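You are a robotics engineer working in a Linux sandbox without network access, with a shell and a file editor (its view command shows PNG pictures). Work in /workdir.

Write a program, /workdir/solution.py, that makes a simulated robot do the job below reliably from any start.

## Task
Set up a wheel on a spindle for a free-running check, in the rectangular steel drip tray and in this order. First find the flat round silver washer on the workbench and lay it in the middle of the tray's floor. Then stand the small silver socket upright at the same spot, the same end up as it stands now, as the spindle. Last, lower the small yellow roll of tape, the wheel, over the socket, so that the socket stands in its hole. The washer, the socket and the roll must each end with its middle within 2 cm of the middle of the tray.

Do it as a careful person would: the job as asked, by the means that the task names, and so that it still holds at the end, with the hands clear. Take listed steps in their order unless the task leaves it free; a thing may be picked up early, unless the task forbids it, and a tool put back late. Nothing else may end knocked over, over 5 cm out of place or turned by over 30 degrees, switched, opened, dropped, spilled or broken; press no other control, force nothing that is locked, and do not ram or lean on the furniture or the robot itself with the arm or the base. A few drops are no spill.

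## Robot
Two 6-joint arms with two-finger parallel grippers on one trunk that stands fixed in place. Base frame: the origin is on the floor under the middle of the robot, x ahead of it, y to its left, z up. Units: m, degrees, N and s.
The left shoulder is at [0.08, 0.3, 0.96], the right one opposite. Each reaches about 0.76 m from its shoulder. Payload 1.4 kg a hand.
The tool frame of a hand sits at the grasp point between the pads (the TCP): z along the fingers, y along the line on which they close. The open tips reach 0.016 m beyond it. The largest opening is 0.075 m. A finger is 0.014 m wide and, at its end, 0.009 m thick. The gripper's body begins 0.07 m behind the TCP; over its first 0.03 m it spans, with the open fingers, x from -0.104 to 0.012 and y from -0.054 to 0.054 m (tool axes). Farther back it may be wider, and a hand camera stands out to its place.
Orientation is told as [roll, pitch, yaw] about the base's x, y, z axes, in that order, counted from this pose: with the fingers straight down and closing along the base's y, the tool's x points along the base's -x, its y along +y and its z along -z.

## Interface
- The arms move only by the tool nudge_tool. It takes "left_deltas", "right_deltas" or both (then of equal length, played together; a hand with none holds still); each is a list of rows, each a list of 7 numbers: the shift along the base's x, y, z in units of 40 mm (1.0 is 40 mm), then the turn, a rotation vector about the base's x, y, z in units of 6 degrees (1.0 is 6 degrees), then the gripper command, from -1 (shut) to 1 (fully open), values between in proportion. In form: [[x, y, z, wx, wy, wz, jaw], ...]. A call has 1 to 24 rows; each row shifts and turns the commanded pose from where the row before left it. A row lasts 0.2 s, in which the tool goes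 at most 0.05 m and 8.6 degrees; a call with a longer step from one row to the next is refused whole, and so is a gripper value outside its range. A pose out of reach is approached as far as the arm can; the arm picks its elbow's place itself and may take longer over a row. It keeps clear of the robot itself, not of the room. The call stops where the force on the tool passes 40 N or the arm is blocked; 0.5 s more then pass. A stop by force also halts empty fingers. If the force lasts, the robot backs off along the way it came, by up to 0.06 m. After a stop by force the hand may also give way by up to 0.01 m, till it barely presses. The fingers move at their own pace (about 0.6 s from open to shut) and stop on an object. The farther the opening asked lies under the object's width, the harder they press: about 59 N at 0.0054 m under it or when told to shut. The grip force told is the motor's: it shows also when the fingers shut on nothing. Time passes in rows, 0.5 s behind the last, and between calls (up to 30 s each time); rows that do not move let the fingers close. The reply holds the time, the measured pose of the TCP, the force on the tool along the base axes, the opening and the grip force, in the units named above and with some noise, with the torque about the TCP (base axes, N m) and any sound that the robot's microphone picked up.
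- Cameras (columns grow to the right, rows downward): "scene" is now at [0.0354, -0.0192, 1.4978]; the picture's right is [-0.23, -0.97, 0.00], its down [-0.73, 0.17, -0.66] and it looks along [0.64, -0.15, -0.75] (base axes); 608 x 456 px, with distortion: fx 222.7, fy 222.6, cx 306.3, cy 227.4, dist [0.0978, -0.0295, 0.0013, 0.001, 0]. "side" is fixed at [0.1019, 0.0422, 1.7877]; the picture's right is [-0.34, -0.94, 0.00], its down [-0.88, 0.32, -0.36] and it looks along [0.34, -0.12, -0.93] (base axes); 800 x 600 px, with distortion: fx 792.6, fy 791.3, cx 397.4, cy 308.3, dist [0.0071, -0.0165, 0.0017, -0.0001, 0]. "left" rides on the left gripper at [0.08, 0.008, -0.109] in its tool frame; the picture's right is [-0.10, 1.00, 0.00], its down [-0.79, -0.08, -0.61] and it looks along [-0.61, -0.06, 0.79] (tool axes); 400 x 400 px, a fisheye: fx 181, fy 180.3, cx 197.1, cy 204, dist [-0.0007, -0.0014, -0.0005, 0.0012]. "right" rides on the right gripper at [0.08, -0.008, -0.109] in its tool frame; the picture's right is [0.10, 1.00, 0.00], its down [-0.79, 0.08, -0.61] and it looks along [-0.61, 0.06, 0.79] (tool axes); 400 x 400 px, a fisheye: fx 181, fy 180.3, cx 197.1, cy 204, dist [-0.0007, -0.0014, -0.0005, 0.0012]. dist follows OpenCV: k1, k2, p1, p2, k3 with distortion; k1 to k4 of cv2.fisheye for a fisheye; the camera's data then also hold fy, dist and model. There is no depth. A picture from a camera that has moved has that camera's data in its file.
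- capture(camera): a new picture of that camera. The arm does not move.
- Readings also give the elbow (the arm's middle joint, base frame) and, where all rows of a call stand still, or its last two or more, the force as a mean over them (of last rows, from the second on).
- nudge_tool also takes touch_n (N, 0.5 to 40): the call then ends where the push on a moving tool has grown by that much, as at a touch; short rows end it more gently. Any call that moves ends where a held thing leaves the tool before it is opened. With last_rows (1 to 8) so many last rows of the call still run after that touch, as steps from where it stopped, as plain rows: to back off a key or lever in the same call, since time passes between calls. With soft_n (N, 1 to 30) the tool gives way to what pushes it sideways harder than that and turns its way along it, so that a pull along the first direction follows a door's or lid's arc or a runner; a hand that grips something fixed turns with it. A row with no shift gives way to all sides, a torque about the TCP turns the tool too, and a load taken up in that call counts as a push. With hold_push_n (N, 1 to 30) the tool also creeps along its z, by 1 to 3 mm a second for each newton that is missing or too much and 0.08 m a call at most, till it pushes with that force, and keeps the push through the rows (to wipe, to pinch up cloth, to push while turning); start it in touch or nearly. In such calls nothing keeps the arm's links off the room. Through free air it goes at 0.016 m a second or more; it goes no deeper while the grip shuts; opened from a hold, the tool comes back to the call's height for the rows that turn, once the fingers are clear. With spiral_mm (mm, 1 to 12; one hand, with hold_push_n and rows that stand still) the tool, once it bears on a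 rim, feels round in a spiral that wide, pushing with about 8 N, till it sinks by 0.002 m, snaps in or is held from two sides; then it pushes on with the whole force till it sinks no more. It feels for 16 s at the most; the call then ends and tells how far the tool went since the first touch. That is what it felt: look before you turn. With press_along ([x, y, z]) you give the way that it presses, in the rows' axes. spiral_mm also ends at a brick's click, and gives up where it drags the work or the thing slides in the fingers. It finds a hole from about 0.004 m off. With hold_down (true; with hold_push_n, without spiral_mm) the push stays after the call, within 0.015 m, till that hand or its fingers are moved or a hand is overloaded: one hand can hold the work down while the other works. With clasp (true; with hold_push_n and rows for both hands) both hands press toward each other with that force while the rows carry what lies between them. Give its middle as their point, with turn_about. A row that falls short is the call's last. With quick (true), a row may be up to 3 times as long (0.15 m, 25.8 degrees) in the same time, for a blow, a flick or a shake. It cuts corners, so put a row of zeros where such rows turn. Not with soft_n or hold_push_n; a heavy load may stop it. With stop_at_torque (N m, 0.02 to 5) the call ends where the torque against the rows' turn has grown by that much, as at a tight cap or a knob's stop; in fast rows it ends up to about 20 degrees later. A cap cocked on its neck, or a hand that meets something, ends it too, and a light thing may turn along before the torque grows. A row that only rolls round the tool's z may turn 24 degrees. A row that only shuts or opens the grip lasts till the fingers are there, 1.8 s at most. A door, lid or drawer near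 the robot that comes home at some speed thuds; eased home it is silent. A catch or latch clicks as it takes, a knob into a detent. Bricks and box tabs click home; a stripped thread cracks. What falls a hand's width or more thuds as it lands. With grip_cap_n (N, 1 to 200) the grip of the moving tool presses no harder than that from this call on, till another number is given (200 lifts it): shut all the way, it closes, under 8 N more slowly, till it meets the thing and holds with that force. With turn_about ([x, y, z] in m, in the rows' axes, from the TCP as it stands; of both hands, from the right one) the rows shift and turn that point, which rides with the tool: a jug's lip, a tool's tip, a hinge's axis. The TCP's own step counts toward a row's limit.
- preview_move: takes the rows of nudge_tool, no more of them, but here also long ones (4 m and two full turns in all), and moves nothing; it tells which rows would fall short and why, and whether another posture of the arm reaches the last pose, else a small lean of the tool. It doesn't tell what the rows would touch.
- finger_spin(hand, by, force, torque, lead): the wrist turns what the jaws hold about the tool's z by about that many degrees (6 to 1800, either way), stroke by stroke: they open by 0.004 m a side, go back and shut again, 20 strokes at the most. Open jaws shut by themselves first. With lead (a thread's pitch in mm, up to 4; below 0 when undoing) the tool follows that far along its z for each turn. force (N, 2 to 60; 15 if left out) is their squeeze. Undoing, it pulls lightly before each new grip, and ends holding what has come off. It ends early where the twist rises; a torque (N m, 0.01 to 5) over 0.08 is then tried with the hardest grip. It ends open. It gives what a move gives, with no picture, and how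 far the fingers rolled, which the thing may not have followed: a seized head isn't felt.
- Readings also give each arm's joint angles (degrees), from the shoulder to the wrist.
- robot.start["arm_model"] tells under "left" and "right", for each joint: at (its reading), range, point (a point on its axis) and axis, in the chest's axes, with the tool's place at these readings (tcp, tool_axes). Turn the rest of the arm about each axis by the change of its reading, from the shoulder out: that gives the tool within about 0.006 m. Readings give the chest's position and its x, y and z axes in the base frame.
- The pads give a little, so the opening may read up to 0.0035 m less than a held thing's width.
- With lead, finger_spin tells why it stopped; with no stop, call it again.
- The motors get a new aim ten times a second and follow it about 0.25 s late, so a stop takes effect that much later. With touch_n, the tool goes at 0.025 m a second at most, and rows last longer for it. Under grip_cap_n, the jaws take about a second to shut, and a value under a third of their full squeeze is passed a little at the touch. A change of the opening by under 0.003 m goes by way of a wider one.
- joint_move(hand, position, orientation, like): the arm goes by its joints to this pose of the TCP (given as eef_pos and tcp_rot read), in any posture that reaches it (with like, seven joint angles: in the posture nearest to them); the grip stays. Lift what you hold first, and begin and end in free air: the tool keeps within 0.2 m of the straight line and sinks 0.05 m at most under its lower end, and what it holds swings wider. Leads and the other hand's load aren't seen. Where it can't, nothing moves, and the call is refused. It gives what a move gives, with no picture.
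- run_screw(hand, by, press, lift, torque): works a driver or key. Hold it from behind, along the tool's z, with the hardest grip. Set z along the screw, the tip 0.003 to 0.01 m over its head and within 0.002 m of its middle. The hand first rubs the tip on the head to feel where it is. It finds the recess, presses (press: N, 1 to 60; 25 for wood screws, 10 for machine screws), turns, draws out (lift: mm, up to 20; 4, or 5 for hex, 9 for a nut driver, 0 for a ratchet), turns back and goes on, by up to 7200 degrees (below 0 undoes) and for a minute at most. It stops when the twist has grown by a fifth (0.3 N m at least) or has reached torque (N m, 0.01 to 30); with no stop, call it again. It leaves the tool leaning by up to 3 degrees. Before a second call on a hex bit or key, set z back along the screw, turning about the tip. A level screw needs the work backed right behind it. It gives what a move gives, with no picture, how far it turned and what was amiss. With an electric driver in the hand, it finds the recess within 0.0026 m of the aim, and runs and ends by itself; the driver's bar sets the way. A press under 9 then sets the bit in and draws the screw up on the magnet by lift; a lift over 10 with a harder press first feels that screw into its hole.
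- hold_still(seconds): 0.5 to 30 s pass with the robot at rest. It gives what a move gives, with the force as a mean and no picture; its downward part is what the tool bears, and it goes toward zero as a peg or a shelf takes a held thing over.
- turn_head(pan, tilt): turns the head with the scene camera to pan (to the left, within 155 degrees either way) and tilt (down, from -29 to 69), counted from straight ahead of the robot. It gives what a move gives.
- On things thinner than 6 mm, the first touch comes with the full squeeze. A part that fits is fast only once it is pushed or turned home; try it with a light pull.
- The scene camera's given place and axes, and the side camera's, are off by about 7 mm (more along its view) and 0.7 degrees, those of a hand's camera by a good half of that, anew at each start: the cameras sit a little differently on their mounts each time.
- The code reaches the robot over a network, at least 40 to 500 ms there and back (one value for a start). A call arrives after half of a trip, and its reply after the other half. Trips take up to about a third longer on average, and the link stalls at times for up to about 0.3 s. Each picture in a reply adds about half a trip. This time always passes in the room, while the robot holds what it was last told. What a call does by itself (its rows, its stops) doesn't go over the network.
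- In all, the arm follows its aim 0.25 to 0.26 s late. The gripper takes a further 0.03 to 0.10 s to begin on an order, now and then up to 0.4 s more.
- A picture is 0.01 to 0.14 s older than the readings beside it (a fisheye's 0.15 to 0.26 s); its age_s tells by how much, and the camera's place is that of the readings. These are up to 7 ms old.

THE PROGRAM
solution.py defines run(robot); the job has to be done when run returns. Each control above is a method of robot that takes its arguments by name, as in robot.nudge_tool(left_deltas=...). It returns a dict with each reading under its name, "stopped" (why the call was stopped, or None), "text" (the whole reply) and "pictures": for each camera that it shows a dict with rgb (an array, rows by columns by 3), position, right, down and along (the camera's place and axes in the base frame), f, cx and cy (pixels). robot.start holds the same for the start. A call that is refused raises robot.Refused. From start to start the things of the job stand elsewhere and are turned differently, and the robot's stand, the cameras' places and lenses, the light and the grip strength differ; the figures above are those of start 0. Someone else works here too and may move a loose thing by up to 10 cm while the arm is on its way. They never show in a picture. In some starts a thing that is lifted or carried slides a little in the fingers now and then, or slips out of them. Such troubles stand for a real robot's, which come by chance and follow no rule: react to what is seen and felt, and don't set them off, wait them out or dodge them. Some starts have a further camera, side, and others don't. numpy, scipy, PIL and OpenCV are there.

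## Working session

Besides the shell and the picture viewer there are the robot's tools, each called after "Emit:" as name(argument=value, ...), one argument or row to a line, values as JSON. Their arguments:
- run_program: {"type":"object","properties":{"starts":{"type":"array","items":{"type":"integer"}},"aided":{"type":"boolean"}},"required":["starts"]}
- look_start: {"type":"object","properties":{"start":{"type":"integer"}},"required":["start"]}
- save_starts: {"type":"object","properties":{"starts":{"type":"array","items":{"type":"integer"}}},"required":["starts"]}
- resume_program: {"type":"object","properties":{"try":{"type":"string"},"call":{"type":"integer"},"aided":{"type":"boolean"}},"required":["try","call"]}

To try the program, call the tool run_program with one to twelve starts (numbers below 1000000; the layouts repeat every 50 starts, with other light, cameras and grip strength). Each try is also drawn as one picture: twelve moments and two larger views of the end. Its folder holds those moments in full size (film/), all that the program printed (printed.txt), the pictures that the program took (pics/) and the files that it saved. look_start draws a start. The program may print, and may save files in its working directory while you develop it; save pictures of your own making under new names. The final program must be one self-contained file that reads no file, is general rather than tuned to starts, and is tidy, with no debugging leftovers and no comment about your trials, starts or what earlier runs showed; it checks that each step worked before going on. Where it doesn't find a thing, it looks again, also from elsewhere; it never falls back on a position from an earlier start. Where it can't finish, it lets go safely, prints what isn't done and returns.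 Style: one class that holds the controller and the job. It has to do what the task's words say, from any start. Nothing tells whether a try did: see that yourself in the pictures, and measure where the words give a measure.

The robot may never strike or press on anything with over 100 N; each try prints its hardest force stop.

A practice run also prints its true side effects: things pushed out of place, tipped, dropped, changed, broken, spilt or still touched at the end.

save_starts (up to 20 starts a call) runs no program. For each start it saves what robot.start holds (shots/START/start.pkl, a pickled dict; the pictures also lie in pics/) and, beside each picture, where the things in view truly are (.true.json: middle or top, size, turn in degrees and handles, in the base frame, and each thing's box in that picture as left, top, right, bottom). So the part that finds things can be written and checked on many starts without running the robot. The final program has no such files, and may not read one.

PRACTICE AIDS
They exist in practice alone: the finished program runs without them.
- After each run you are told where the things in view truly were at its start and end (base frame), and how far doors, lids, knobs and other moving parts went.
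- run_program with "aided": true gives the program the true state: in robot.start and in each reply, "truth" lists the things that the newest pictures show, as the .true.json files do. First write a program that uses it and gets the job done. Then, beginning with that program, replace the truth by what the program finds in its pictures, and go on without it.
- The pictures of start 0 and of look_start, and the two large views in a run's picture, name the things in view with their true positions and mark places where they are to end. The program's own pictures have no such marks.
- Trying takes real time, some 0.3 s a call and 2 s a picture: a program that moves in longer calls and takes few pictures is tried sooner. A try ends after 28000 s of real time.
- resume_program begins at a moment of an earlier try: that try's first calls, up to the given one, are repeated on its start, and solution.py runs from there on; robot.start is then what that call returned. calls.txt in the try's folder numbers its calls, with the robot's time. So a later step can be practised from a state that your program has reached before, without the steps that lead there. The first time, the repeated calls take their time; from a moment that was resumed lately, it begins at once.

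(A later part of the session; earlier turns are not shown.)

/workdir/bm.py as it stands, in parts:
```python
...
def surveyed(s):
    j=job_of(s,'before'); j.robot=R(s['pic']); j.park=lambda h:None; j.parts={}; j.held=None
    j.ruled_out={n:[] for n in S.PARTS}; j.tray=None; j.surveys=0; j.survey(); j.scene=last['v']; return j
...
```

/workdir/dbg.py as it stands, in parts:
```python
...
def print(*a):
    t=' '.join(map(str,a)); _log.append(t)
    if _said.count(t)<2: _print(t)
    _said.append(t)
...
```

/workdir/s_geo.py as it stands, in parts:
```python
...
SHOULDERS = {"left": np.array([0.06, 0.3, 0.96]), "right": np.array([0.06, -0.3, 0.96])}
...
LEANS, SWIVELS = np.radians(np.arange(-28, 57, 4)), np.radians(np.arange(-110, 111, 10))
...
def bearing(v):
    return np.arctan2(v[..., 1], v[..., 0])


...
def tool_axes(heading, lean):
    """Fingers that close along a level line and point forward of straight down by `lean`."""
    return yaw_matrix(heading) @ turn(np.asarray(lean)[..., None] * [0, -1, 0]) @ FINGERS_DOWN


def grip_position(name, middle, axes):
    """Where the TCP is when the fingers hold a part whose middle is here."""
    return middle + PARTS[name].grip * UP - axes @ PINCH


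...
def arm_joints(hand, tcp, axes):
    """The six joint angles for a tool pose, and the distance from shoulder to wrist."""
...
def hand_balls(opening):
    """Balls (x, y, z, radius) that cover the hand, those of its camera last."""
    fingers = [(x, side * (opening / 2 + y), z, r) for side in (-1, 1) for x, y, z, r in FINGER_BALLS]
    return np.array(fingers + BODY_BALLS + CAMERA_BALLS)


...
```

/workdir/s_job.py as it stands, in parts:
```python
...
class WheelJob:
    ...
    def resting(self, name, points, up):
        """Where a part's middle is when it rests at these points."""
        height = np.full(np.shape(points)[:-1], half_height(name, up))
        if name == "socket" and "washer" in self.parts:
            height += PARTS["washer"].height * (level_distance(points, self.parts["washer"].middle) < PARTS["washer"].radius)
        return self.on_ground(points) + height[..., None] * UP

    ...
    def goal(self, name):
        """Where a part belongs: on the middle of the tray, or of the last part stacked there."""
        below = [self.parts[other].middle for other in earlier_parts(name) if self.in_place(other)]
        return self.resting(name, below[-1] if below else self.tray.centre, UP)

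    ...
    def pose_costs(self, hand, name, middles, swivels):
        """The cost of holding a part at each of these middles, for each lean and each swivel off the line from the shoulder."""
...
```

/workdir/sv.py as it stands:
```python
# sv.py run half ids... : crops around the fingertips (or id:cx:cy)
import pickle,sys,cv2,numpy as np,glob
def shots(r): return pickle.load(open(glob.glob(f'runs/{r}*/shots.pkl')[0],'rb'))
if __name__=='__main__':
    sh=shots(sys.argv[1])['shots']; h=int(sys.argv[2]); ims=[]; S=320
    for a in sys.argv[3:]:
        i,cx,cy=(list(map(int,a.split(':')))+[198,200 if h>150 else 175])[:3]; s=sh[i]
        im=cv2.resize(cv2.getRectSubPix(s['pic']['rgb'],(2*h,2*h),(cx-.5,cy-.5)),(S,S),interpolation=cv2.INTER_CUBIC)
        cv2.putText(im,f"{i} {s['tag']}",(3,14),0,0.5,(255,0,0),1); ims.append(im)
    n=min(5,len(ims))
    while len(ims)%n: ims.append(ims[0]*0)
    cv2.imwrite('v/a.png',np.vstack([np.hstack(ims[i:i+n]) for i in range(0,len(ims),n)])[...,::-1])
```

Emit:
run_program(
  starts=[8,24,30,23,31,13,21],
  aided=true,
)

```text
start 8: the program ran to its end; ended at 369 s after 148 calls; force stops 0; side effects: none; picture: runs/015_start8/film.png
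truly, at the start (base frame, m): washer middle [0.565, -0.204, 0.851], turned -72.0 degrees; drip tray top [0.594, 0.043, 0.854], turned -97.0 degrees; socket middle [0.748, 0.291, 0.864], turned -19.0 degrees; insulating tape middle [0.554, 0.27, 0.859], turned -22.0 degrees; drip tray middle [0.594, 0.043, 0.875], turned -97.0 degrees
truly, at the end (base frame, m): washer middle [0.596, 0.042, 0.855], turned -72.0 degrees; drip tray top [0.594, 0.043, 0.854], turned -97.0 degrees; socket middle [0.748, 0.291, 0.864], turned -19.0 degrees; insulating tape middle [0.554, 0.27, 0.859], turned -22.0 degrees
truly, parts that move: sander trigger turns from 0 (shut) to 6 (open) degrees: -0 at the start, -0 to -0 on the way, -0 at the end
Setback: there is no way to move the socket from where it seems to be.
Setback: the socket is not where it was expected.
Setback: the socket is not where it was expected.
Setback: there is no way to move the socket from where it seems to be.
Not done. Not in place: socket, tape.

start 24: the program ran to its end; ended at 204 s after 129 calls; force stops 0; side effects: none; picture: runs/015_start24/film.png
truly, at the start (base frame, m): washer middle [0.616, -0.372, 0.851], turned 95.0 degrees; drip tray top [0.536, -0.119, 0.854], turned -90.0 degrees; socket middle [0.713, 0.274, 0.864], turned -130.0 degrees; insulating tape middle [0.499, 0.294, 0.859], turned 133.0 degrees; drip tray middle [0.536, -0.119, 0.875], turned -90.0 degrees; filter bowl middle [0.79, 0.325, 0.91], turned -90.0 degrees; sponge middle [0.79, 0.47, 0.866]
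truly, at the end (base frame, m): washer middle [0.54, -0.121, 0.855], turned 115.0 degrees; drip tray top [0.536, -0.119, 0.854], turned -90.0 degrees; socket middle [0.545, -0.122, 0.871], turned -132.0 degrees; insulating tape middle [0.542, -0.122, 0.863], turned 111.0 degrees
truly, parts that move: sander trigger turns from 0 (shut) to 6 (open) degrees: -0 at the start, -0 to -0 on the way, -0 at the end; tare key slides from 0 (shut) to 2 (open) mm: -0 at the start, -0 to -0 on the way, -0 at the end
The wheel is on its spindle.

start 30: the program ran to its end; ended at 532 s after 361 calls; force stops 0; side effects: none; picture: runs/015_start30/film.png
truly, at the start (base frame, m): washer middle [0.661, -0.37, 0.851], turned 154.0 degrees; drip tray top [0.54, -0.1, 0.854], turned -90.0 degrees; socket middle [0.645, 0.068, 0.864], turned -84.0 degrees; insulating tape middle [0.585, 0.244, 0.859], turned 165.0 degrees; filter bowl middle [0.74, 0.275, 0.91], turned -90.0 degrees; sponge middle [0.74, 0.42, 0.866]; drip tray middle [0.54, -0.1, 0.875], turned -90.0 degrees
truly, at the end (base frame, m): washer middle [0.554, -0.1, 0.855], turned 176.0 degrees; drip tray top [0.541, -0.101, 0.854], turned -90.0 degrees; socket middle [0.451, -0.37, 0.864], turned -82.0 degrees; insulating tape middle [0.481, -0.455, 0.859], turned 65.0 degrees
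truly, parts that move: sander trigger turns from 0 (shut) to 6 (open) degrees: -0 at the start, -0 to -0 on the way, -0 at the end; tare key slides from 0 (shut) to 2 (open) mm: -0 at the start, -0 to -0 on the way, -0 at the end
Setback: the right arm stopped in row 3 (right hand): the held thing left the tool; the commanded pose is now the measured one.
Setback: the socket has left its place.
Setback: the washer has left its place.
Not done. Not in place: washer, socket, tape.

start 23: the program ran to its end; ended at 244 s after 171 calls; force stops 0; side effects: none; picture: runs/015_start23/film.png
truly, at the start (base frame, m): washer middle [0.647, -0.294, 0.851], turned 143.0 degrees; drip tray top [0.498, -0.204, 0.854], turned -91.0 degrees; socket middle [0.552, 0.017, 0.864], turned 27.0 degrees; insulating tape middle [0.451, 0.287, 0.859], turned 58.0 degrees; drip tray middle [0.498, -0.204, 0.875], turned -91.0 degrees; filter bowl middle [0.74, 0.275, 0.91], turned -90.0 degrees; sponge middle [0.74, 0.42, 0.866]; scouring pad middle [0.745, -0.355, 0.855]
truly, at the end (base frame, m): washer middle [0.497, -0.205, 0.855], turned 147.0 degrees; drip tray top [0.498, -0.204, 0.854], turned -91.0 degrees; socket middle [0.494, -0.205, 0.871], turned 13.0 degrees; insulating tape middle [0.497, -0.206, 0.863], turned 14.0 degrees
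truly, parts that move: sander trigger turns from 0 (shut) to 6 (open) degrees: -0 at the start, -0 to -0 on the way, -0 at the end
Setback: the washer is not where it was expected.
Setback: the fingers missed the washer.
The wheel is on its spindle.

start 31: the program ran to its end; ended at 473 s after 344 calls; force stops 0; side effects: none; picture: runs/015_start31/film.png
truly, at the start (base frame, m): washer middle [0.451, -0.331, 0.851], turned -83.0 degrees; drip tray top [0.521, -0.153, 0.854], turned -89.0 degrees; socket middle [0.63, 0.123, 0.864], turned 143.0 degrees; insulating tape middle [0.523, 0.101, 0.859], turned -160.0 degrees; filter bowl middle [0.74, 0.275, 0.91], turned -90.0 degrees; sponge middle [0.74, 0.42, 0.866]
truly, at the end (base frame, m): washer middle [0.521, -0.152, 0.855], turned -55.0 degrees; drip tray top [0.521, -0.153, 0.854], turned -89.0 degrees; socket middle [0.472, 0.176, 0.864], turned 145.0 degrees; insulating tape middle [0.523, 0.101, 0.859], turned -160.0 degrees
Setback: the fingers missed the washer.
Setback: the socket is no longer where it was.
Setback: the socket is no longer where it was.
Not done. Not in place: socket, tape.

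start 13: the program ran to its end; ended at 174 s after 122 calls; force stops 0; side effects: none; picture: runs/015_start13/film.png
truly, at the start (base frame, m): washer middle [0.512, -0.271, 0.851], turned 109.0 degrees; drip tray top [0.468, -0.069, 0.854], turned 91.0 degrees; socket middle [0.559, 0.27, 0.864], turned -98.0 degrees; insulating tape middle [0.491, 0.291, 0.859], turned -24.0 degrees; filter bowl middle [0.64, 0.325, 0.91], turned -90.0 degrees; sponge middle [0.64, 0.47, 0.866]; dust cap middle [0.67, -0.58, 0.858], turned -90.0 degrees; scouring pad middle [0.645, -0.305, 0.855]; filter bowl middle [0.75, 0.34, 0.91], turned -90.0 degrees; filter housing middle [0.705, 0.115, 0.995], turned -86.0 degrees; drip tray middle [0.468, -0.069, 0.875], turned 91.0 degrees; steel parts dish middle [0.7, 0.61, 0.871], turned -90.0 degrees
truly, at the end (base frame, m): washer middle [0.467, -0.07, 0.855], turned 135.0 degrees; drip tray top [0.468, -0.069, 0.854], turned 91.0 degrees; socket middle [0.471, -0.072, 0.871], turned -118.0 degrees; insulating tape middle [0.47, -0.073, 0.863], turned -27.0 degrees; sponge middle [0.64, 0.47, 0.866]; dust cap middle [0.67, -0.58, 0.858], turned -90.0 degrees
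truly, parts that move: sander trigger turns from 0 (shut) to 6 (open) degrees: -0 at the start, -0 to -0 on the way, -0 at the end
Setback: the tape is no longer where it was.
The wheel is on its spindle.

start 21: the program ran to its end; ended at 163 s after 113 calls; force stops 0; side effects: none; picture: runs/015_start21/film.png
truly, at the start (base frame, m): washer middle [0.438, -0.33, 0.851], turned -83.0 degrees; drip tray top [0.47, -0.134, 0.854], turned 3.0 degrees; socket middle [0.611, 0.23, 0.864], turned 16.0 degrees; insulating tape middle [0.495, 0.122, 0.859], turned -91.0 degrees; drip tray middle [0.47, -0.134, 0.875], turned 3.0 degrees; filter bowl middle [0.69, 0.275, 0.91], turned -90.0 degrees; scouring pad middle [0.695, -0.355, 0.855]; sponge middle [0.69, 0.42, 0.866]; metal sleeve middle [0.69, -0.135, 0.905], turned -78.0 degrees; metal sleeve middle [0.75, -0.225, 0.905], turned -88.0 degrees; filter bowl middle [0.8, 0.29, 0.91], turned -90.0 degrees; filter housing middle [0.755, 0.065, 0.995], turned -86.0 degrees; metal sleeve middle [0.805, -0.14, 0.905], turned -98.0 degrees; steel parts dish middle [0.75, 0.56, 0.871], turned -90.0 degrees
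truly, at the end (base frame, m): washer middle [0.47, -0.135, 0.855], turned -56.0 degrees; drip tray top [0.47, -0.134, 0.854], turned 2.0 degrees; socket middle [0.471, -0.138, 0.871], turned -45.0 degrees; insulating tape middle [0.473, -0.136, 0.863], turned -54.0 degrees
The wheel is on its spindle.
```

```bash
cd /workdir && cat > lg.sh <<'E'
# compact log: lg.sh run from to
sed -n "$2,$3p" runs/$1*/log.txt | sed -E 's/ tw \[[^]]*\]//; s/ +/ /g; s/\[ /[/g' | cut -c1-130
E
sh lg.sh 015_start30 5 130
```

```text
[6] route washer right cost 2.8 head/lean 4/44 13/32 tray
[8] #1 r [501.1 -109.1 966.7] b [-1.0 2.3 -2.8] w 74.7 tray 0.89 0.89 
[8] route washer right cost 2.6 head/lean 4/44 13/32 tray
[11] #2 r [661.5 -363.1 948.4] b [-1.0 2.3 -2.8] w 37.9 tray 0.90 0.20 
[11] washer r0.04 q 0.66 [666.8 -370.2 850.8] err [3.6 -9.4 -0.2] tilt 0
[13] #3 r [659.6 -368.6 881.1] b [-1.0 2.3 -2.8] w 37.9 
[13] washer follow q 0.66 [662.0 -369.9 854.7] err [-1.2 -9.2 3.7] tilt 0
[22] sink True at [-0.6 0.2 1.3] short [3.0 3.3 -2.2 2.3 2.3 2.8]
[23] #4 r [653.9 -370.3 866.4] b [-1.0 2.3 -6.9] w 37.7 TOUCH -4.2
[23] washer follow q 0.60 [661.1 -369.1 851.1] err [-2.1 -8.3 0.1] tilt 0
[24] shut: w 22.2 F 12.3
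[26] #5 r [656.3 -370.9 946.4] b [-1.0 2.3 -6.9] w 22.2 tray 0.94 0.20 
[26] held q off [5.4 16.1] err [1.4 -7.6 1.1] tilt 1
[26] route washer right cost 1.0 head/lean - 13/32 tray
[28] #6 r [532.7 -90.8 964.4] b [-1.2 3.1 -4.9] w 22.2 tray 0.89 0.78 
[28] held q off [5.4 16.1] err [2.5 1.1 0.9] tilt 13
[30] #7 r [537.7 -91.9 887.2] b [-1.4 3.4 -5.9] w 22.2 tray 0.81 0.65 
[30] held q off [5.4 16.1] err [3.3 0.6 -0.3] tilt 14
Setback: the right arm stopped in row 3 (right hand): the held thing left the tool; the commanded pose is now the measured one.
[38] #8 r [537.4 -91.3 950.5] b [-1.1 4.0 -6.1] w 38.3 tray 0.88 0.80 
[38] washer r0.015 q 0.77 [528.4 -93.4 855.1] err [0.3 0.4 0.1] tilt 0
[38] route washer right cost 0.3 head/lean 24/28 13/28 tray
[41] #9 r [528.5 -92.7 955.9] b [-1.0 5.3 -4.9] w 38.3 tray 0.89 0.79 
[41] washer r0.04 q 0.72 [528.2 -93.5 855.2] err [0.1 0.3 0.2] tilt 0
[43] #10 r [526.8 -96.2 889.6] b [-0.3 4.1 -5.8] w 38.3 tray 0.82 0.68 
[43] washer follow q 0.70 [528.0 -94.0 855.4] err [-0.1 -0.2 0.4] tilt 0
[50] sink True at [1.7 0.9 -0.4] short [-3.1 0.6 2.3 2.5 3.0]
[51] #11 r [526.9 -94.8 871.4] b [0.1 3.9 -5.5] w 38.1 tray 0.81 0.56 TOUCH 0.3
[51] washer follow q 0.67 [528.6 -92.8 855.2] err [0.5 1.0 0.2] tilt 0
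[52] shut: w 22.5 F 13.1
[54] #12 r [525.9 -96.0 953.7] b [-0.6 3.6 -5.6] w 22.5 tray 0.90 0.81 
[54] held q off [5.7 15.3] err [-2.4 -0.3 0.5] tilt 1
[54] route washer right cost 0.2 head/lean - 13/28 tray
[56] #13 r [537.1 -93.9 953.3] b [-0.4 2.9 -4.7] w 22.5 tray 0.89 0.81 
[56] held q off [5.7 15.3] err [-1.9 0.4 1.1] tilt 1
[58] #14 r [539.2 -91.9 887.5] b [-0.1 2.3 -4.8] w 22.5 tray 0.84 0.64 
[58] held q off [5.7 15.3] err [-1.9 0.4 0.3] tilt 1
[64] sink True at [2.3 0.8 0.1] short [-2.7 -1.0 2.2 2.7 2.9]
[67] #15 r [536.4 -93.4 945.2] b [-0.3 2.4 -5.8] w 37.6 tray 0.88 0.80 
[67] washer r0.015 q 0.72 [548.3 -89.3 855.0] err [1.2 0.3 0.0] tilt 0
[67] route socket left cost 18.3 head/lean -51/52 -9/52 tray
[70] #16 l [433.3 15.3 965.9] b [-1.3 19.3 -7.6] w 74.9 tray 0.87 0.79 
[70] route socket left cost 18.8 head/lean -51/52 -9/52 tray
[73] #17 l [636.2 84.6 946.5] b [-6.4 17.7 -10.3] w 37.8 tray 0.80 0.83 
[73] socket r0.04 q 0.67 [643.2 79.9 864.6] err [-0.5 2.8 0.6] tilt 0
[76] #18 l [636.1 87.6 901.6] b [-6.4 17.7 -10.3] w 37.8 
[76] socket follow q 0.65 [639.3 81.1 868.6] err [-4.5 4.0 4.6] tilt 0
[85] sink False at [-2.9 0.6 -7.1] short [1.7 1.9 -0.1 1.6 2.8 2.6 0.7 -7.1]
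[86] #19 l [630.5 88.9 868.9] b [-6.4 17.7 -10.3] w 37.8 
[86] socket follow q 0.55 [638.8 79.0 867.5] err [-5.0 1.9 3.5] tilt 0
[97] sink True at [-6.3 2.9 -0.4] short [5.5 -0.5 -0.7 4.0 4.0 2.7 2.4 2.2]
[98] #20 l [626.5 89.1 874.5] b [-6.4 17.7 -10.3] w 38.2 
[98] socket follow q 0.57 [638.9 79.9 868.1] err [-3.9 1.8 4.1] tilt 0
[108] sink False at [-0.9 -0.2 -2.6] short [-1.4 1.2 1.1 2.9 2.6 1.7 -0.6 -1.6]
[109] #21 l [632.0 86.9 873.0] b [-6.4 17.7 -10.3] w 38.2 
[109] socket follow q 0.55 [636.9 81.5 868.1] err [-5.8 3.4 4.1] tilt 0
[110] shut: w 18.5 F 27.1
[112] #22 l [632.3 87.1 938.6] b [-6.1 18.3 -12.9] w 18.5 tray 0.69 0.85 
[112] held q off [-0.7 8.8] err [-3.9 3.4 -0.5] tilt 2
[112] route socket left cost 10.6 head/lean - -19/52 tray
[115] #23 l [548.8 -90.1 953.3] b [2.4 18.3 -14.2] w 18.5 tray 0.89 0.63 
[115] held q off [-0.7 8.8] err [0.7 1.2 -1.6] tilt 4
[115] washer r0.015 q 0.80 [550.3 -90.4 854.6] err [4.2 0.3 -0.4] tilt 0
[118] #24 l [545.0 -88.3 905.5] b [2.4 18.3 -14.2] w 18.5 
[118] held q off [-0.7 8.8] err [0.9 1.9 0.6] tilt 0
[129] sink True at [1.5 -0.7 -1.5] short [3.7 2.8 -2.1 -0.2 -0.8 1.5 3.3 3.0 2.9]
[132] #25 l [541.4 -87.4 949.3] b [-0.2 17.1 -15.0] w 38.2 tray 0.87 0.73 
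[132] socket r0.015 q 0.69 [553.5 -93.1 870.6] err [1.3 0.6 -0.4] tilt 0
[132] route tape left cost 14.4 head/lean -5/28 -20/28 RELAY [480.0 150.0 859.5]
[136] #26 l [581.1 251.9 955.5] b [-1.9 11.6 -11.2] w 75.1 tray 0.84 0.43 
[136] tape r0.04 q 0.69 [584.9 252.4 859.4] err [3.5 -1.2 0.4] tilt 0
[139] #27 l [580.4 252.5 898.9] b [-2.0 11.2 -10.1] w 75.1 tray 0.86 0.35 
[139] tape follow q 0.68 [584.5 253.3 859.4] err [3.1 -0.3 0.4] tilt 0
[144] sink False at [-1.1 -0.5 -3.3] short [-2.2 -1.7 0.3 -3.3]
[145] #28 l [579.9 253.1 867.2] b [-2.0 11.2 -10.1] w 75.1 
[145] tape follow q 0.71 [585.3 255.1 857.0] err [3.9 1.5 -2.0] tilt 0
[146] shut: w 59.8 F 25.2
[148] #29 l [578.9 252.5 950.0] b [-2.6 11.2 -11.0] w 59.8 tray 0.86 0.43 
[148] held q 0.59 off [0.1 11.5] err [4.8 0.5 -2.2] tilt 0
[148] route tape left cost 14.3 head/lean - -20/28 RELAY [480.0 150.0 859.5]
[150] #30 l [472.6 152.7 949.9] b [-4.7 12.4 -11.5] w 59.8 tray 0.85 0.75 
[150] held q 0.59 off [-0.1 11.5] err [0.7 -2.8 -3.2] tilt 0
[152] #31 l [477.0 150.2 898.2] b [-4.4 11.1 -9.1] w 59.8 tray 0.79 0.67 
[152] held q 0.57 off [0.7 9.2] err [-0.8 -1.7 -0.3] tilt 0
[159] sink True at [1.4 -0.8 -0.9] short [-3.5 -3.8 -1.3 1.9 2.8 2.7]
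[162] #32 l [475.2 152.1 945.2] b [-6.2 12.1 -9.9] w 75.0 tray 0.87 0.76 
[162] tape r0.015 q 0.69 [484.4 148.7 859.7] err [0.2 -1.2 0.7] tilt 0
[162] route tape right cost 7.4 head/lean 47/40 3/40 tray
[168] #33 r [478.7 142.8 948.5] b [-0.3 2.4 -5.8] w 74.7 tray 0.95 0.25 
[168] tape r0.04 q 0.15 0.71 [542.6 150.6 861.9] err [-10.6 8.2 2.9] tilt 0
[168] route tape left cost 14.3 head/lean -17/24 -20/24 RELAY [480.0 150.0 859.5]
[173] #34 l [539.6 158.4 958.1] b [-8.6 15.4 -7.8] w 75.0 tray 0.83 0.70 
[173] tape r0.04 q 0.72 [577.9 139.9 859.5] err [-1.4 0.4 0.5] tilt 0
[173] route tape left cost 14.8 head/lean -17/32 -20/32 RELAY [480.0 150.0 859.5]
[176] #35 l [573.3 142.7 944.5] b [-7.9 16.7 -8.6] w 75.0 tray 0.82 0.61 
[176] tape r0.04 q 0.69 [578.3 140.6 859.6] err [-1.0 1.0 0.6] tilt 0
[179] #36 l [574.1 141.4 901.0] b [-8.3 16.8 -9.6] w 75.0 tray 0.77 0.48 
[179] tape follow q 0.68 [577.0 141.2 859.6] err [-2.3 1.7 0.6] tilt 0
[184] sink False at [0.4 -0.4 -1.4] short [2.6 1.6 -2.4 -1.6]
[185] #37 l [573.0 142.2 869.1] b [-8.3 16.8 -9.6] w 75.0 
[185] tape follow q 0.68 [576.4 142.0 858.4] err [-2.8 2.4 -0.6] tilt 0
[186] shut: w 59.8 F 25.9
[188] #38 l [574.7 141.1 960.0] b [-7.9 16.5 -8.3] w 59.8 tray 0.86 0.65 
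[188] held q 0.55 off [0.9 9.2] err [-1.7 1.3 0.8] tilt 0
[188] route tape left cost 14.4 head/lean - -20/32 RELAY [480.0 150.0 859.5]
[190] #39 l [475.6 152.4 943.1] b [-7.4 16.9 -8.0] w 59.8 tray 0.87 0.76 
[190] held q 0.59 off [1.5 8.0] err [-3.9 1.7 1.5] tilt 0
[192] #40 l [478.9 151.2 893.7] b [-6.6 16.8 -7.3] w 59.8 tray 0.77 0.69 
[192] held q 0.59 off [1.8 7.6] err [-4.0 2.6 1.3] tilt 0
[199] sink True at [2.6 -0.3 2.2] short [-2.0 -3.1 0.6 3.1 2.5 2.7]
[202] #41 l [473.4 150.2 948.6] b [-8.1 15.6 -7.6] w 74.9 tray 0.86 0.79 
[202] tape r0.015 q 0.70 [484.7 147.9 859.6] err [-1.5 2.1 0.6] tilt 0
[202] route tape right cost 7.4 head/lean 47/40 3/40 tray
[208] #42 r [479.2 142.3 948.6] b [-0.3 2.4 -5.8] w 74.7 tray 0.95 0.25 
[208] tape r0.04 q 0.70 [487.3 151.5 862.6] err [1.1 5.6 3.6] tilt 0
[210] #43 r [483.0 147.5 901.1] b [-0.3 2.4 -5.8] w 74.7 tray 0.95 0.23 
[210] tape follow q 0.72 [486.0 151.2 864.2] err [-0.2 5.3 5.2] tilt 0
[216] sink True at [-2.4 -0.2 2.0] short [-14.4 1.9 2.0 2.7 2.6]
[217] #44 r [479.1 146.2 876.3] b [-0.3 2.4 -5.8] w 74.7 
[217] tape follow q 0.71 [485.5 150.3 865.1] err [-0.7 4.5 6.1] tilt 0
[218] shut: w 60.5 F 26.6
[220] #45 r [478.0 143.8 972.2] b [-0.3 2.4 -5.8] w 60.5 tray 0.96 0.25 
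[220] held q 0.63 off [2.5 16.5] err [1.0 4.7 4.2] tilt 2
[220] route tape right cost 4.1 head/lean - 3/36 tray
[222] #46 r [543.1 -88.8 948.3] b [-2.2 5.9 -6.8] w 60.5 tray 0.86 0.60 
[222] held q 0.65 off [3.7 11.9] err [-1.2 0.0 2.4] tilt 5
```

```bash
cd /workdir && sh lg.sh 015_start30 131 215 | grep -v "^\[[0-9]*\] #\|held q\|follow"; echo; sh lg.sh 015_start31 1 300 | grep -v "held q" | sed -n '6,20p;36,75p'; echo;  sh lg.sh 015_start8 26 34
```

```text
[222] socket r0.015 q 0.52 0.42 0.44 [552.2 -92.6 870.7] err [0.1 1.0 -0.3] tilt 0
[235] sink True at [2.1 1.0 -0.7] short [1.1 0.3 -1.5 -0.7 -3.0 0.3 2.4 2.7 3.0]
[238] tape r0.015 q 0.75 [557.9 -92.0 863.8] err [1.8 0.6 0.8] tilt 0
[238] route tape right cost 1.8 head/lean 13/28 13/28 tray
[241] tape r0.04 q 0.72 [557.8 -92.8 863.6] err [1.7 -0.2 0.6] tilt 0
[248] sink False at [0.1 0.5 -3.0] short [-0.9 -1.1 -1.2 -2.1]
[250] shut: w 60.9 F 28.4
[252] route tape right cost 0.6 head/lean - 13/28 tray
[253] socket r0.015 q 0.60 [554.8 -92.9 870.7] err [0.7 0.8 -0.3] tilt 0
[266] sink True at [1.3 -0.2 -0.8] short [5.1 -0.2 -4.2 1.9 -3.4 -1.7 2.8 2.8 2.9]
[269] tape r0.015 q 0.75 [557.6 -93.8 863.7] err [2.5 -0.2 0.7] tilt 0
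[269] route tape right cost 2.1 head/lean 13/28 13/28 tray
[271] tape r0.04 q 0.73 [557.5 -94.0 863.7] err [2.4 -0.4 0.7] tilt 0
[280] sink False at [-0.0 0.4 -3.0] short [2.3 -0.2 0.3 -0.6 -3.0]
[282] shut: w 60.9 F 27.5
[284] route tape right cost 0.9 head/lean - 13/28 tray
[285] socket r0.015 q 0.58 [554.6 -93.2 870.7] err [0.5 0.5 -0.3] tilt 0
[298] sink True at [2.1 1.3 3.4] short [-1.3 -1.3 -0.8 -4.5 2.3 3.5 2.8]
[301] tape r0.015 q 0.71 [563.6 -91.1 863.7] err [2.5 1.5 -1.3] tilt 3
[301] route tape right cost 3.4 head/lean 13/28 13/28 tray
[303] tape r0.04 q 0.70 [563.8 -91.0 863.6] err [2.7 1.6 -1.4] tilt 3
[308] sink False at [0.0 -0.9 0.8] short [-8.2 -2.1 0.7]
[310] shut: w 60.7 F 27.7
[312] route tape right cost 0.9 head/lean - 13/28 tray
[314] socket r0.015 q 0.55 [557.2 -91.2 870.4] err [0.1 1.4 0.4] tilt 0
Setback: the socket has left its place.
[314] route tape right cost 7.7 head/lean - -20/28 RELAY [480.0 -450.0 859.5]
[326] sink True at [2.0 -1.1 1.0] short [-1.5 -0.9 -1.2 1.9 2.8 2.7]
[329] tape r0.015 q 0.73 [482.2 -449.8 860.5] err [-0.6 -3.7 1.5] tilt 0
[329] route socket right cost 0.7 head/lean 23/28 23/28 tray
[332] socket r0.04 q 0.68 [557.4 -91.9 870.5] err [0.3 0.7 0.5] tilt 0
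[340] sink False at [-1.3 0.2 -0.7] short [0.4 -1.9 -0.5 -1.8]
[342] shut: w 17.9 F 26.2
[344] route socket right cost 0.4 head/lean - 23/28 tray
[346] washer r0.015 q 0.61 [553.9 -90.3 855.4] err [0.8 0.4 0.4] tilt 0

[9] #1 r [509.9 -157.0 966.2] b [7.7 0.6 -4.5] w 75.0 tray 0.88 0.91 
[9] route washer right cost 4.5 head/lean -74/8 18/20 tray
[12] #2 r [462.4 -322.7 950.5] b [9.7 6.0 -4.4] w 38.0 tray 0.85 0.42 
[12] washer r0.04 q 0.84 [461.1 -324.7 851.2] err [-1.1 0.3 0.2] tilt 0
[14] #3 r [463.6 -327.2 882.5] b [10.3 6.9 -4.4] w 38.0 tray 0.81 0.34 
[14] washer follow q [461.1 -324.7 851.2] err [-4.4 53.3 0.2] tilt 0
[24] sink True at [0.5 -0.8 -3.4] short [0.8 -2.1 1.4 1.0 2.6 2.5 2.7]
[25] #4 r [462.6 -326.9 866.8] b [10.8 7.2 -1.8] w 37.7 tray 0.81 0.32 TOUCH 2.7
[25] washer follow q [461.1 -324.7 851.2] err [-4.4 53.3 0.2] tilt 0
[26] shut: w 13.8 F 0.1
Setback: the fingers missed the washer.
[29] #5 r [458.4 -327.3 945.1] b [9.5 5.7 -3.6] w 37.7 tray 0.86 0.40 
[29] washer r0.015 q 0.17 0.81 [464.2 -376.9 851.2] err [-1.3 1.0 0.2] tilt 0
[29] route washer right cost 0.0 head/lean -11/20 18/20 tray
[32] #6 r [459.2 -369.4 944.0] b [8.5 12.9 -6.3] w 37.7 tray 0.90 0.75 
[62] #13 l [420.0 -22.4 971.1] b [9.3 4.9 -1.3] w 74.9 tray 0.92 0.65 
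[62] route socket left cost 13.7 head/lean -16/44 -16/44 RELAY [480.0 180.0 864.0]
[65] #14 l [634.4 130.9 956.3] b [8.3 3.1 3.2] w 37.9 tray 0.81 0.45 
[65] socket r0.04 q 0.68 [642.9 128.2 864.0] err [4.1 -1.7 0.0] tilt 0
[67] #15 l [637.9 129.6 909.3] b [9.2 3.5 3.8] w 37.9 tray 0.77 0.41 
[67] socket follow q 0.60 [643.4 126.6 863.9] err [4.6 -3.3 -0.1] tilt 0
[72] sink False at [-0.8 -0.0 0.9] short [-0.4 -2.6 -2.4]
[73] #16 l [635.3 128.7 873.3] b [9.2 3.5 3.8] w 37.9 
[73] socket follow q 0.59 [643.8 126.9 864.9] err [5.0 -3.0 0.9] tilt 0
[74] shut: w 17.8 F 30.5
[76] #17 l [634.9 128.5 942.1] b [8.6 3.8 2.6] w 17.8 tray 0.86 0.44 
[76] route socket left cost 12.2 head/lean - -16/44 RELAY [480.0 180.0 864.0]
[78] #18 l [470.7 181.3 959.9] b [7.0 4.1 2.5] w 17.8 tray 0.85 1.00 
[80] #19 l [472.2 181.0 902.1] b [6.7 3.9 4.0] w 17.8 tray 0.77 1.00 
[89] sink True at [3.2 -1.0 -2.2] short [-0.3 -0.7 -1.3 -1.1 2.7 2.9 2.9]
[92] #20 l [473.2 183.9 955.2] b [7.4 5.3 2.6] w 38.3 tray 0.84 0.98 
[92] socket r0.015 q 0.68 [482.7 181.9 863.7] err [2.2 -0.2 -0.3] tilt 0
[92] route socket right cost 4.3 head/lean 49/44 8/44 tray
[98] #21 r [477.6 175.5 954.4] b [7.0 2.3 -4.9] w 37.7 tray 0.00 0.00 
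[98] socket r0.04 q 0.57 [487.9 209.3 864.3] err [7.4 27.2 0.3] tilt 0
[98] route socket right cost 6.8 head/lean 50/48 8/44 tray
[101] #22 r [483.8 202.5 953.1] b [7.0 2.3 -4.9] w 37.7 tray 0.00 0.00 
[101] socket r0.04 q 0.53 0.48 0.39 [489.4 209.1 864.7] err [8.9 27.0 0.7] tilt 0
[105] #23 r [484.1 203.3 911.1] b [7.0 2.3 -4.9] w 37.7 
[105] socket follow q 0.47 [492.3 211.2 872.1] err [11.8 29.1 8.1] tilt 0
[111] sink False at [1.0 1.0 1.0] short [0.0 -2.3 -4.1 2.5 1.0]
[112] #24 r [487.8 205.7 881.1] b [7.0 2.3 -4.9] w 37.7 
[112] socket follow q 0.22 NONE [492.3 211.2 872.1] err [11.8 29.1 8.1] tilt 0
Setback: the socket is no longer where it was.
[112] route socket right cost 7.6 head/lean 50/52 8/48 tray
[116] #25 r [484.3 202.8 953.2] b [7.0 2.3 -4.9] w 37.7 tray 0.00 0.00 
[116] socket r0.04 q 0.44 0.43 0.35 [493.0 214.1 864.6] err [12.5 32.0 0.6] tilt 0
[118] #26 r [487.9 207.4 908.4] b [7.0 2.3 -4.9] w 37.7 
[118] socket follow q 0.45 [496.8 215.9 872.1] err [16.3 33.8 8.1] tilt 0
[129] sink True at [-0.1 1.6 1.7] short [1.6 -1.2 -2.0 0.7 1.9 2.3 1.8 1.7]
[130] #27 r [490.7 210.3 881.2] b [7.0 2.3 -4.9] w 37.5 
[130] socket follow q 0.28 NONE [496.8 215.9 872.1] err [16.3 33.8 8.1] tilt 0
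Setback: the socket is no longer where it was.
[130] route socket right cost 8.3 head/lean 50/52 8/48 tray
[133] #28 r [489.7 206.9 948.3] b [7.0 2.3 -4.9] w 37.5 tray 0.00 0.00 

Setback: there is no way to move the socket from where it seems to be.
[47] survey tray [591.0 55.5 850.0] 82.5
[47] tape [553.0 289.0 859.5] err [-0.2 6.1 0.5] tilt 0
[47] socket [706.0 -461.0 864.0] err [-41.4 -763.0 0.0] tilt 0
[47] route socket right cost 18.3 head/lean -14/52 4/52 tray
[51] #10 r [694.5 -457.7 945.2] b [-3.3 9.0 -8.1] w 37.7 tray 0.00 0.00 
[51] socket r0.04 q 0.25 0.34 0.14 0.34 0.37 0.36 NONE [706.0 -461.0 864.0] err [-41.4 -763.0 0.0] tilt 0
Setback: the socket is not where it was expected.
[54] survey tray [586.2 51.9 850.0] 82.6
```

```bash
cd /workdir && grep "#" runs/015_start31/log.txt | sed -n '1,13p' | cut -c1-120; python3 ov.py 1.33 015_start31 12 21 23 24 27 20; cat > t8.py <<'E'
from bm import *
np.set_printoptions(precision=3,suppress=True,linewidth=200)
sh=shots('015_start8')['shots']
j=surveyed(sh[0]); j.arms=sh[8]['after']['arms']; j.parts['washer']=NS(middle=j.resting('washer',j.tray.centre,S.UP),up=S.UP,sure=True)
m=j.parts['socket'].middle; print(m)
print(j.pose_costs('left','socket',m[None],S.SWIVELS)[0].min(1)[-5:])
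print(j.pose_costs('left','socket',j.goal('socket')[None],S.SWIVELS)[0].min(1)[-5:])
print(j.pose_costs('right','socket',j.goal('socket')[None],S.SWIVELS)[0].min(1)[-5:])
A=S.tool_axes(S.bearing(m-S.SHOULDERS['left']),S.LEANS[-1]); tcp=S.grip_position('socket',m,A); b=S.hand_balls(.038); P=tcp+b[:,:3]@A.T
print(P[-4:,2]-.85,S.arm_joints('left',tcp+.03*S.UP,A))
E
python3 t8.py
```

```text
[  9] #1 r [ 509.9 -157.0  966.2] b [ 7.7  0.6 -4.5] tw [ 1.1  3.5  2.7] w 75.0 tray 0.88 0.91 
[ 12] #2 r [ 462.4 -322.7  950.5] b [ 9.7  6.0 -4.4] tw [ 2.3  1.6  1.6] w 38.0 tray 0.85 0.42 
[ 14] #3 r [ 463.6 -327.2  882.5] b [10.3  6.9 -4.4] tw [ 2.4  1.6  1.7] w 38.0 tray 0.81 0.34 
[ 25] #4 r [ 462.6 -326.9  866.8] b [10.8  7.2 -1.8] tw [ 2.3  1.6  1.8] w 37.7 tray 0.81 0.32 TOUCH 2.7
[ 29] #5 r [ 458.4 -327.3  945.1] b [ 9.5  5.7 -3.6] tw [ 2.8  1.4  2.0] w 37.7 tray 0.86 0.40 
[ 32] #6 r [ 459.2 -369.4  944.0] b [ 8.5 12.9 -6.3] tw [ 0.7  2.7  3.0] w 37.7 tray 0.90 0.75 
[ 34] #7 r [ 465.1 -375.9  883.7] b [ 9.6 13.2 -5.1] tw [ 0.6  2.9  3.2] w 37.7 tray 0.82 0.49 
[ 42] #8 r [ 463.8 -376.4  867.4] b [ 9.7 13.2 -4.8] tw [ 0.6  3.1  3.3] w 37.7 tray 0.87 0.45 TOUCH 0.3
[ 45] #9 r [ 466.1 -377.6  946.8] b [ 8.4 13.0 -6.5] tw [ 0.6  2.8  3.0] w 22.7 tray 0.91 0.70 
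[ 47] #10 r [ 529.7 -158.9  953.8] b [ 7.5  1.2 -4.7] tw [ 1.0  3.6  2.8] w 22.7 tray 0.85 0.84 
[ 49] #11 r [ 532.8 -148.9  885.9] b [ 8.0  0.8 -5.0] tw [ 1.1  3.5  2.7] w 22.7 tray 0.85 0.69 
[ 59] #12 r [ 531.9 -144.9  959.4] b [ 7.0  2.3 -4.9] tw [ 0.9  3.5  2.6] w 37.7 tray 0.87 0.82 
[ 62] #13 l [420.0 -22.4 971.1] b [ 9.3  4.9 -1.3] tw [-1.7 -1.8  1.3] w 74.9 tray 0.92 0.65 
[0.748 0.31  0.864]
[inf inf inf inf inf]
[1.092 1.492 2.631 4.219 8.768]
[  inf 7.983 6.566 6.602 9.497]
[0.067 0.05  0.034 0.015] (array([ 0.015,  1.068,  0.804,  0.292,  0.   , -0.   ]), np.float64(0.49590108657066406))
```

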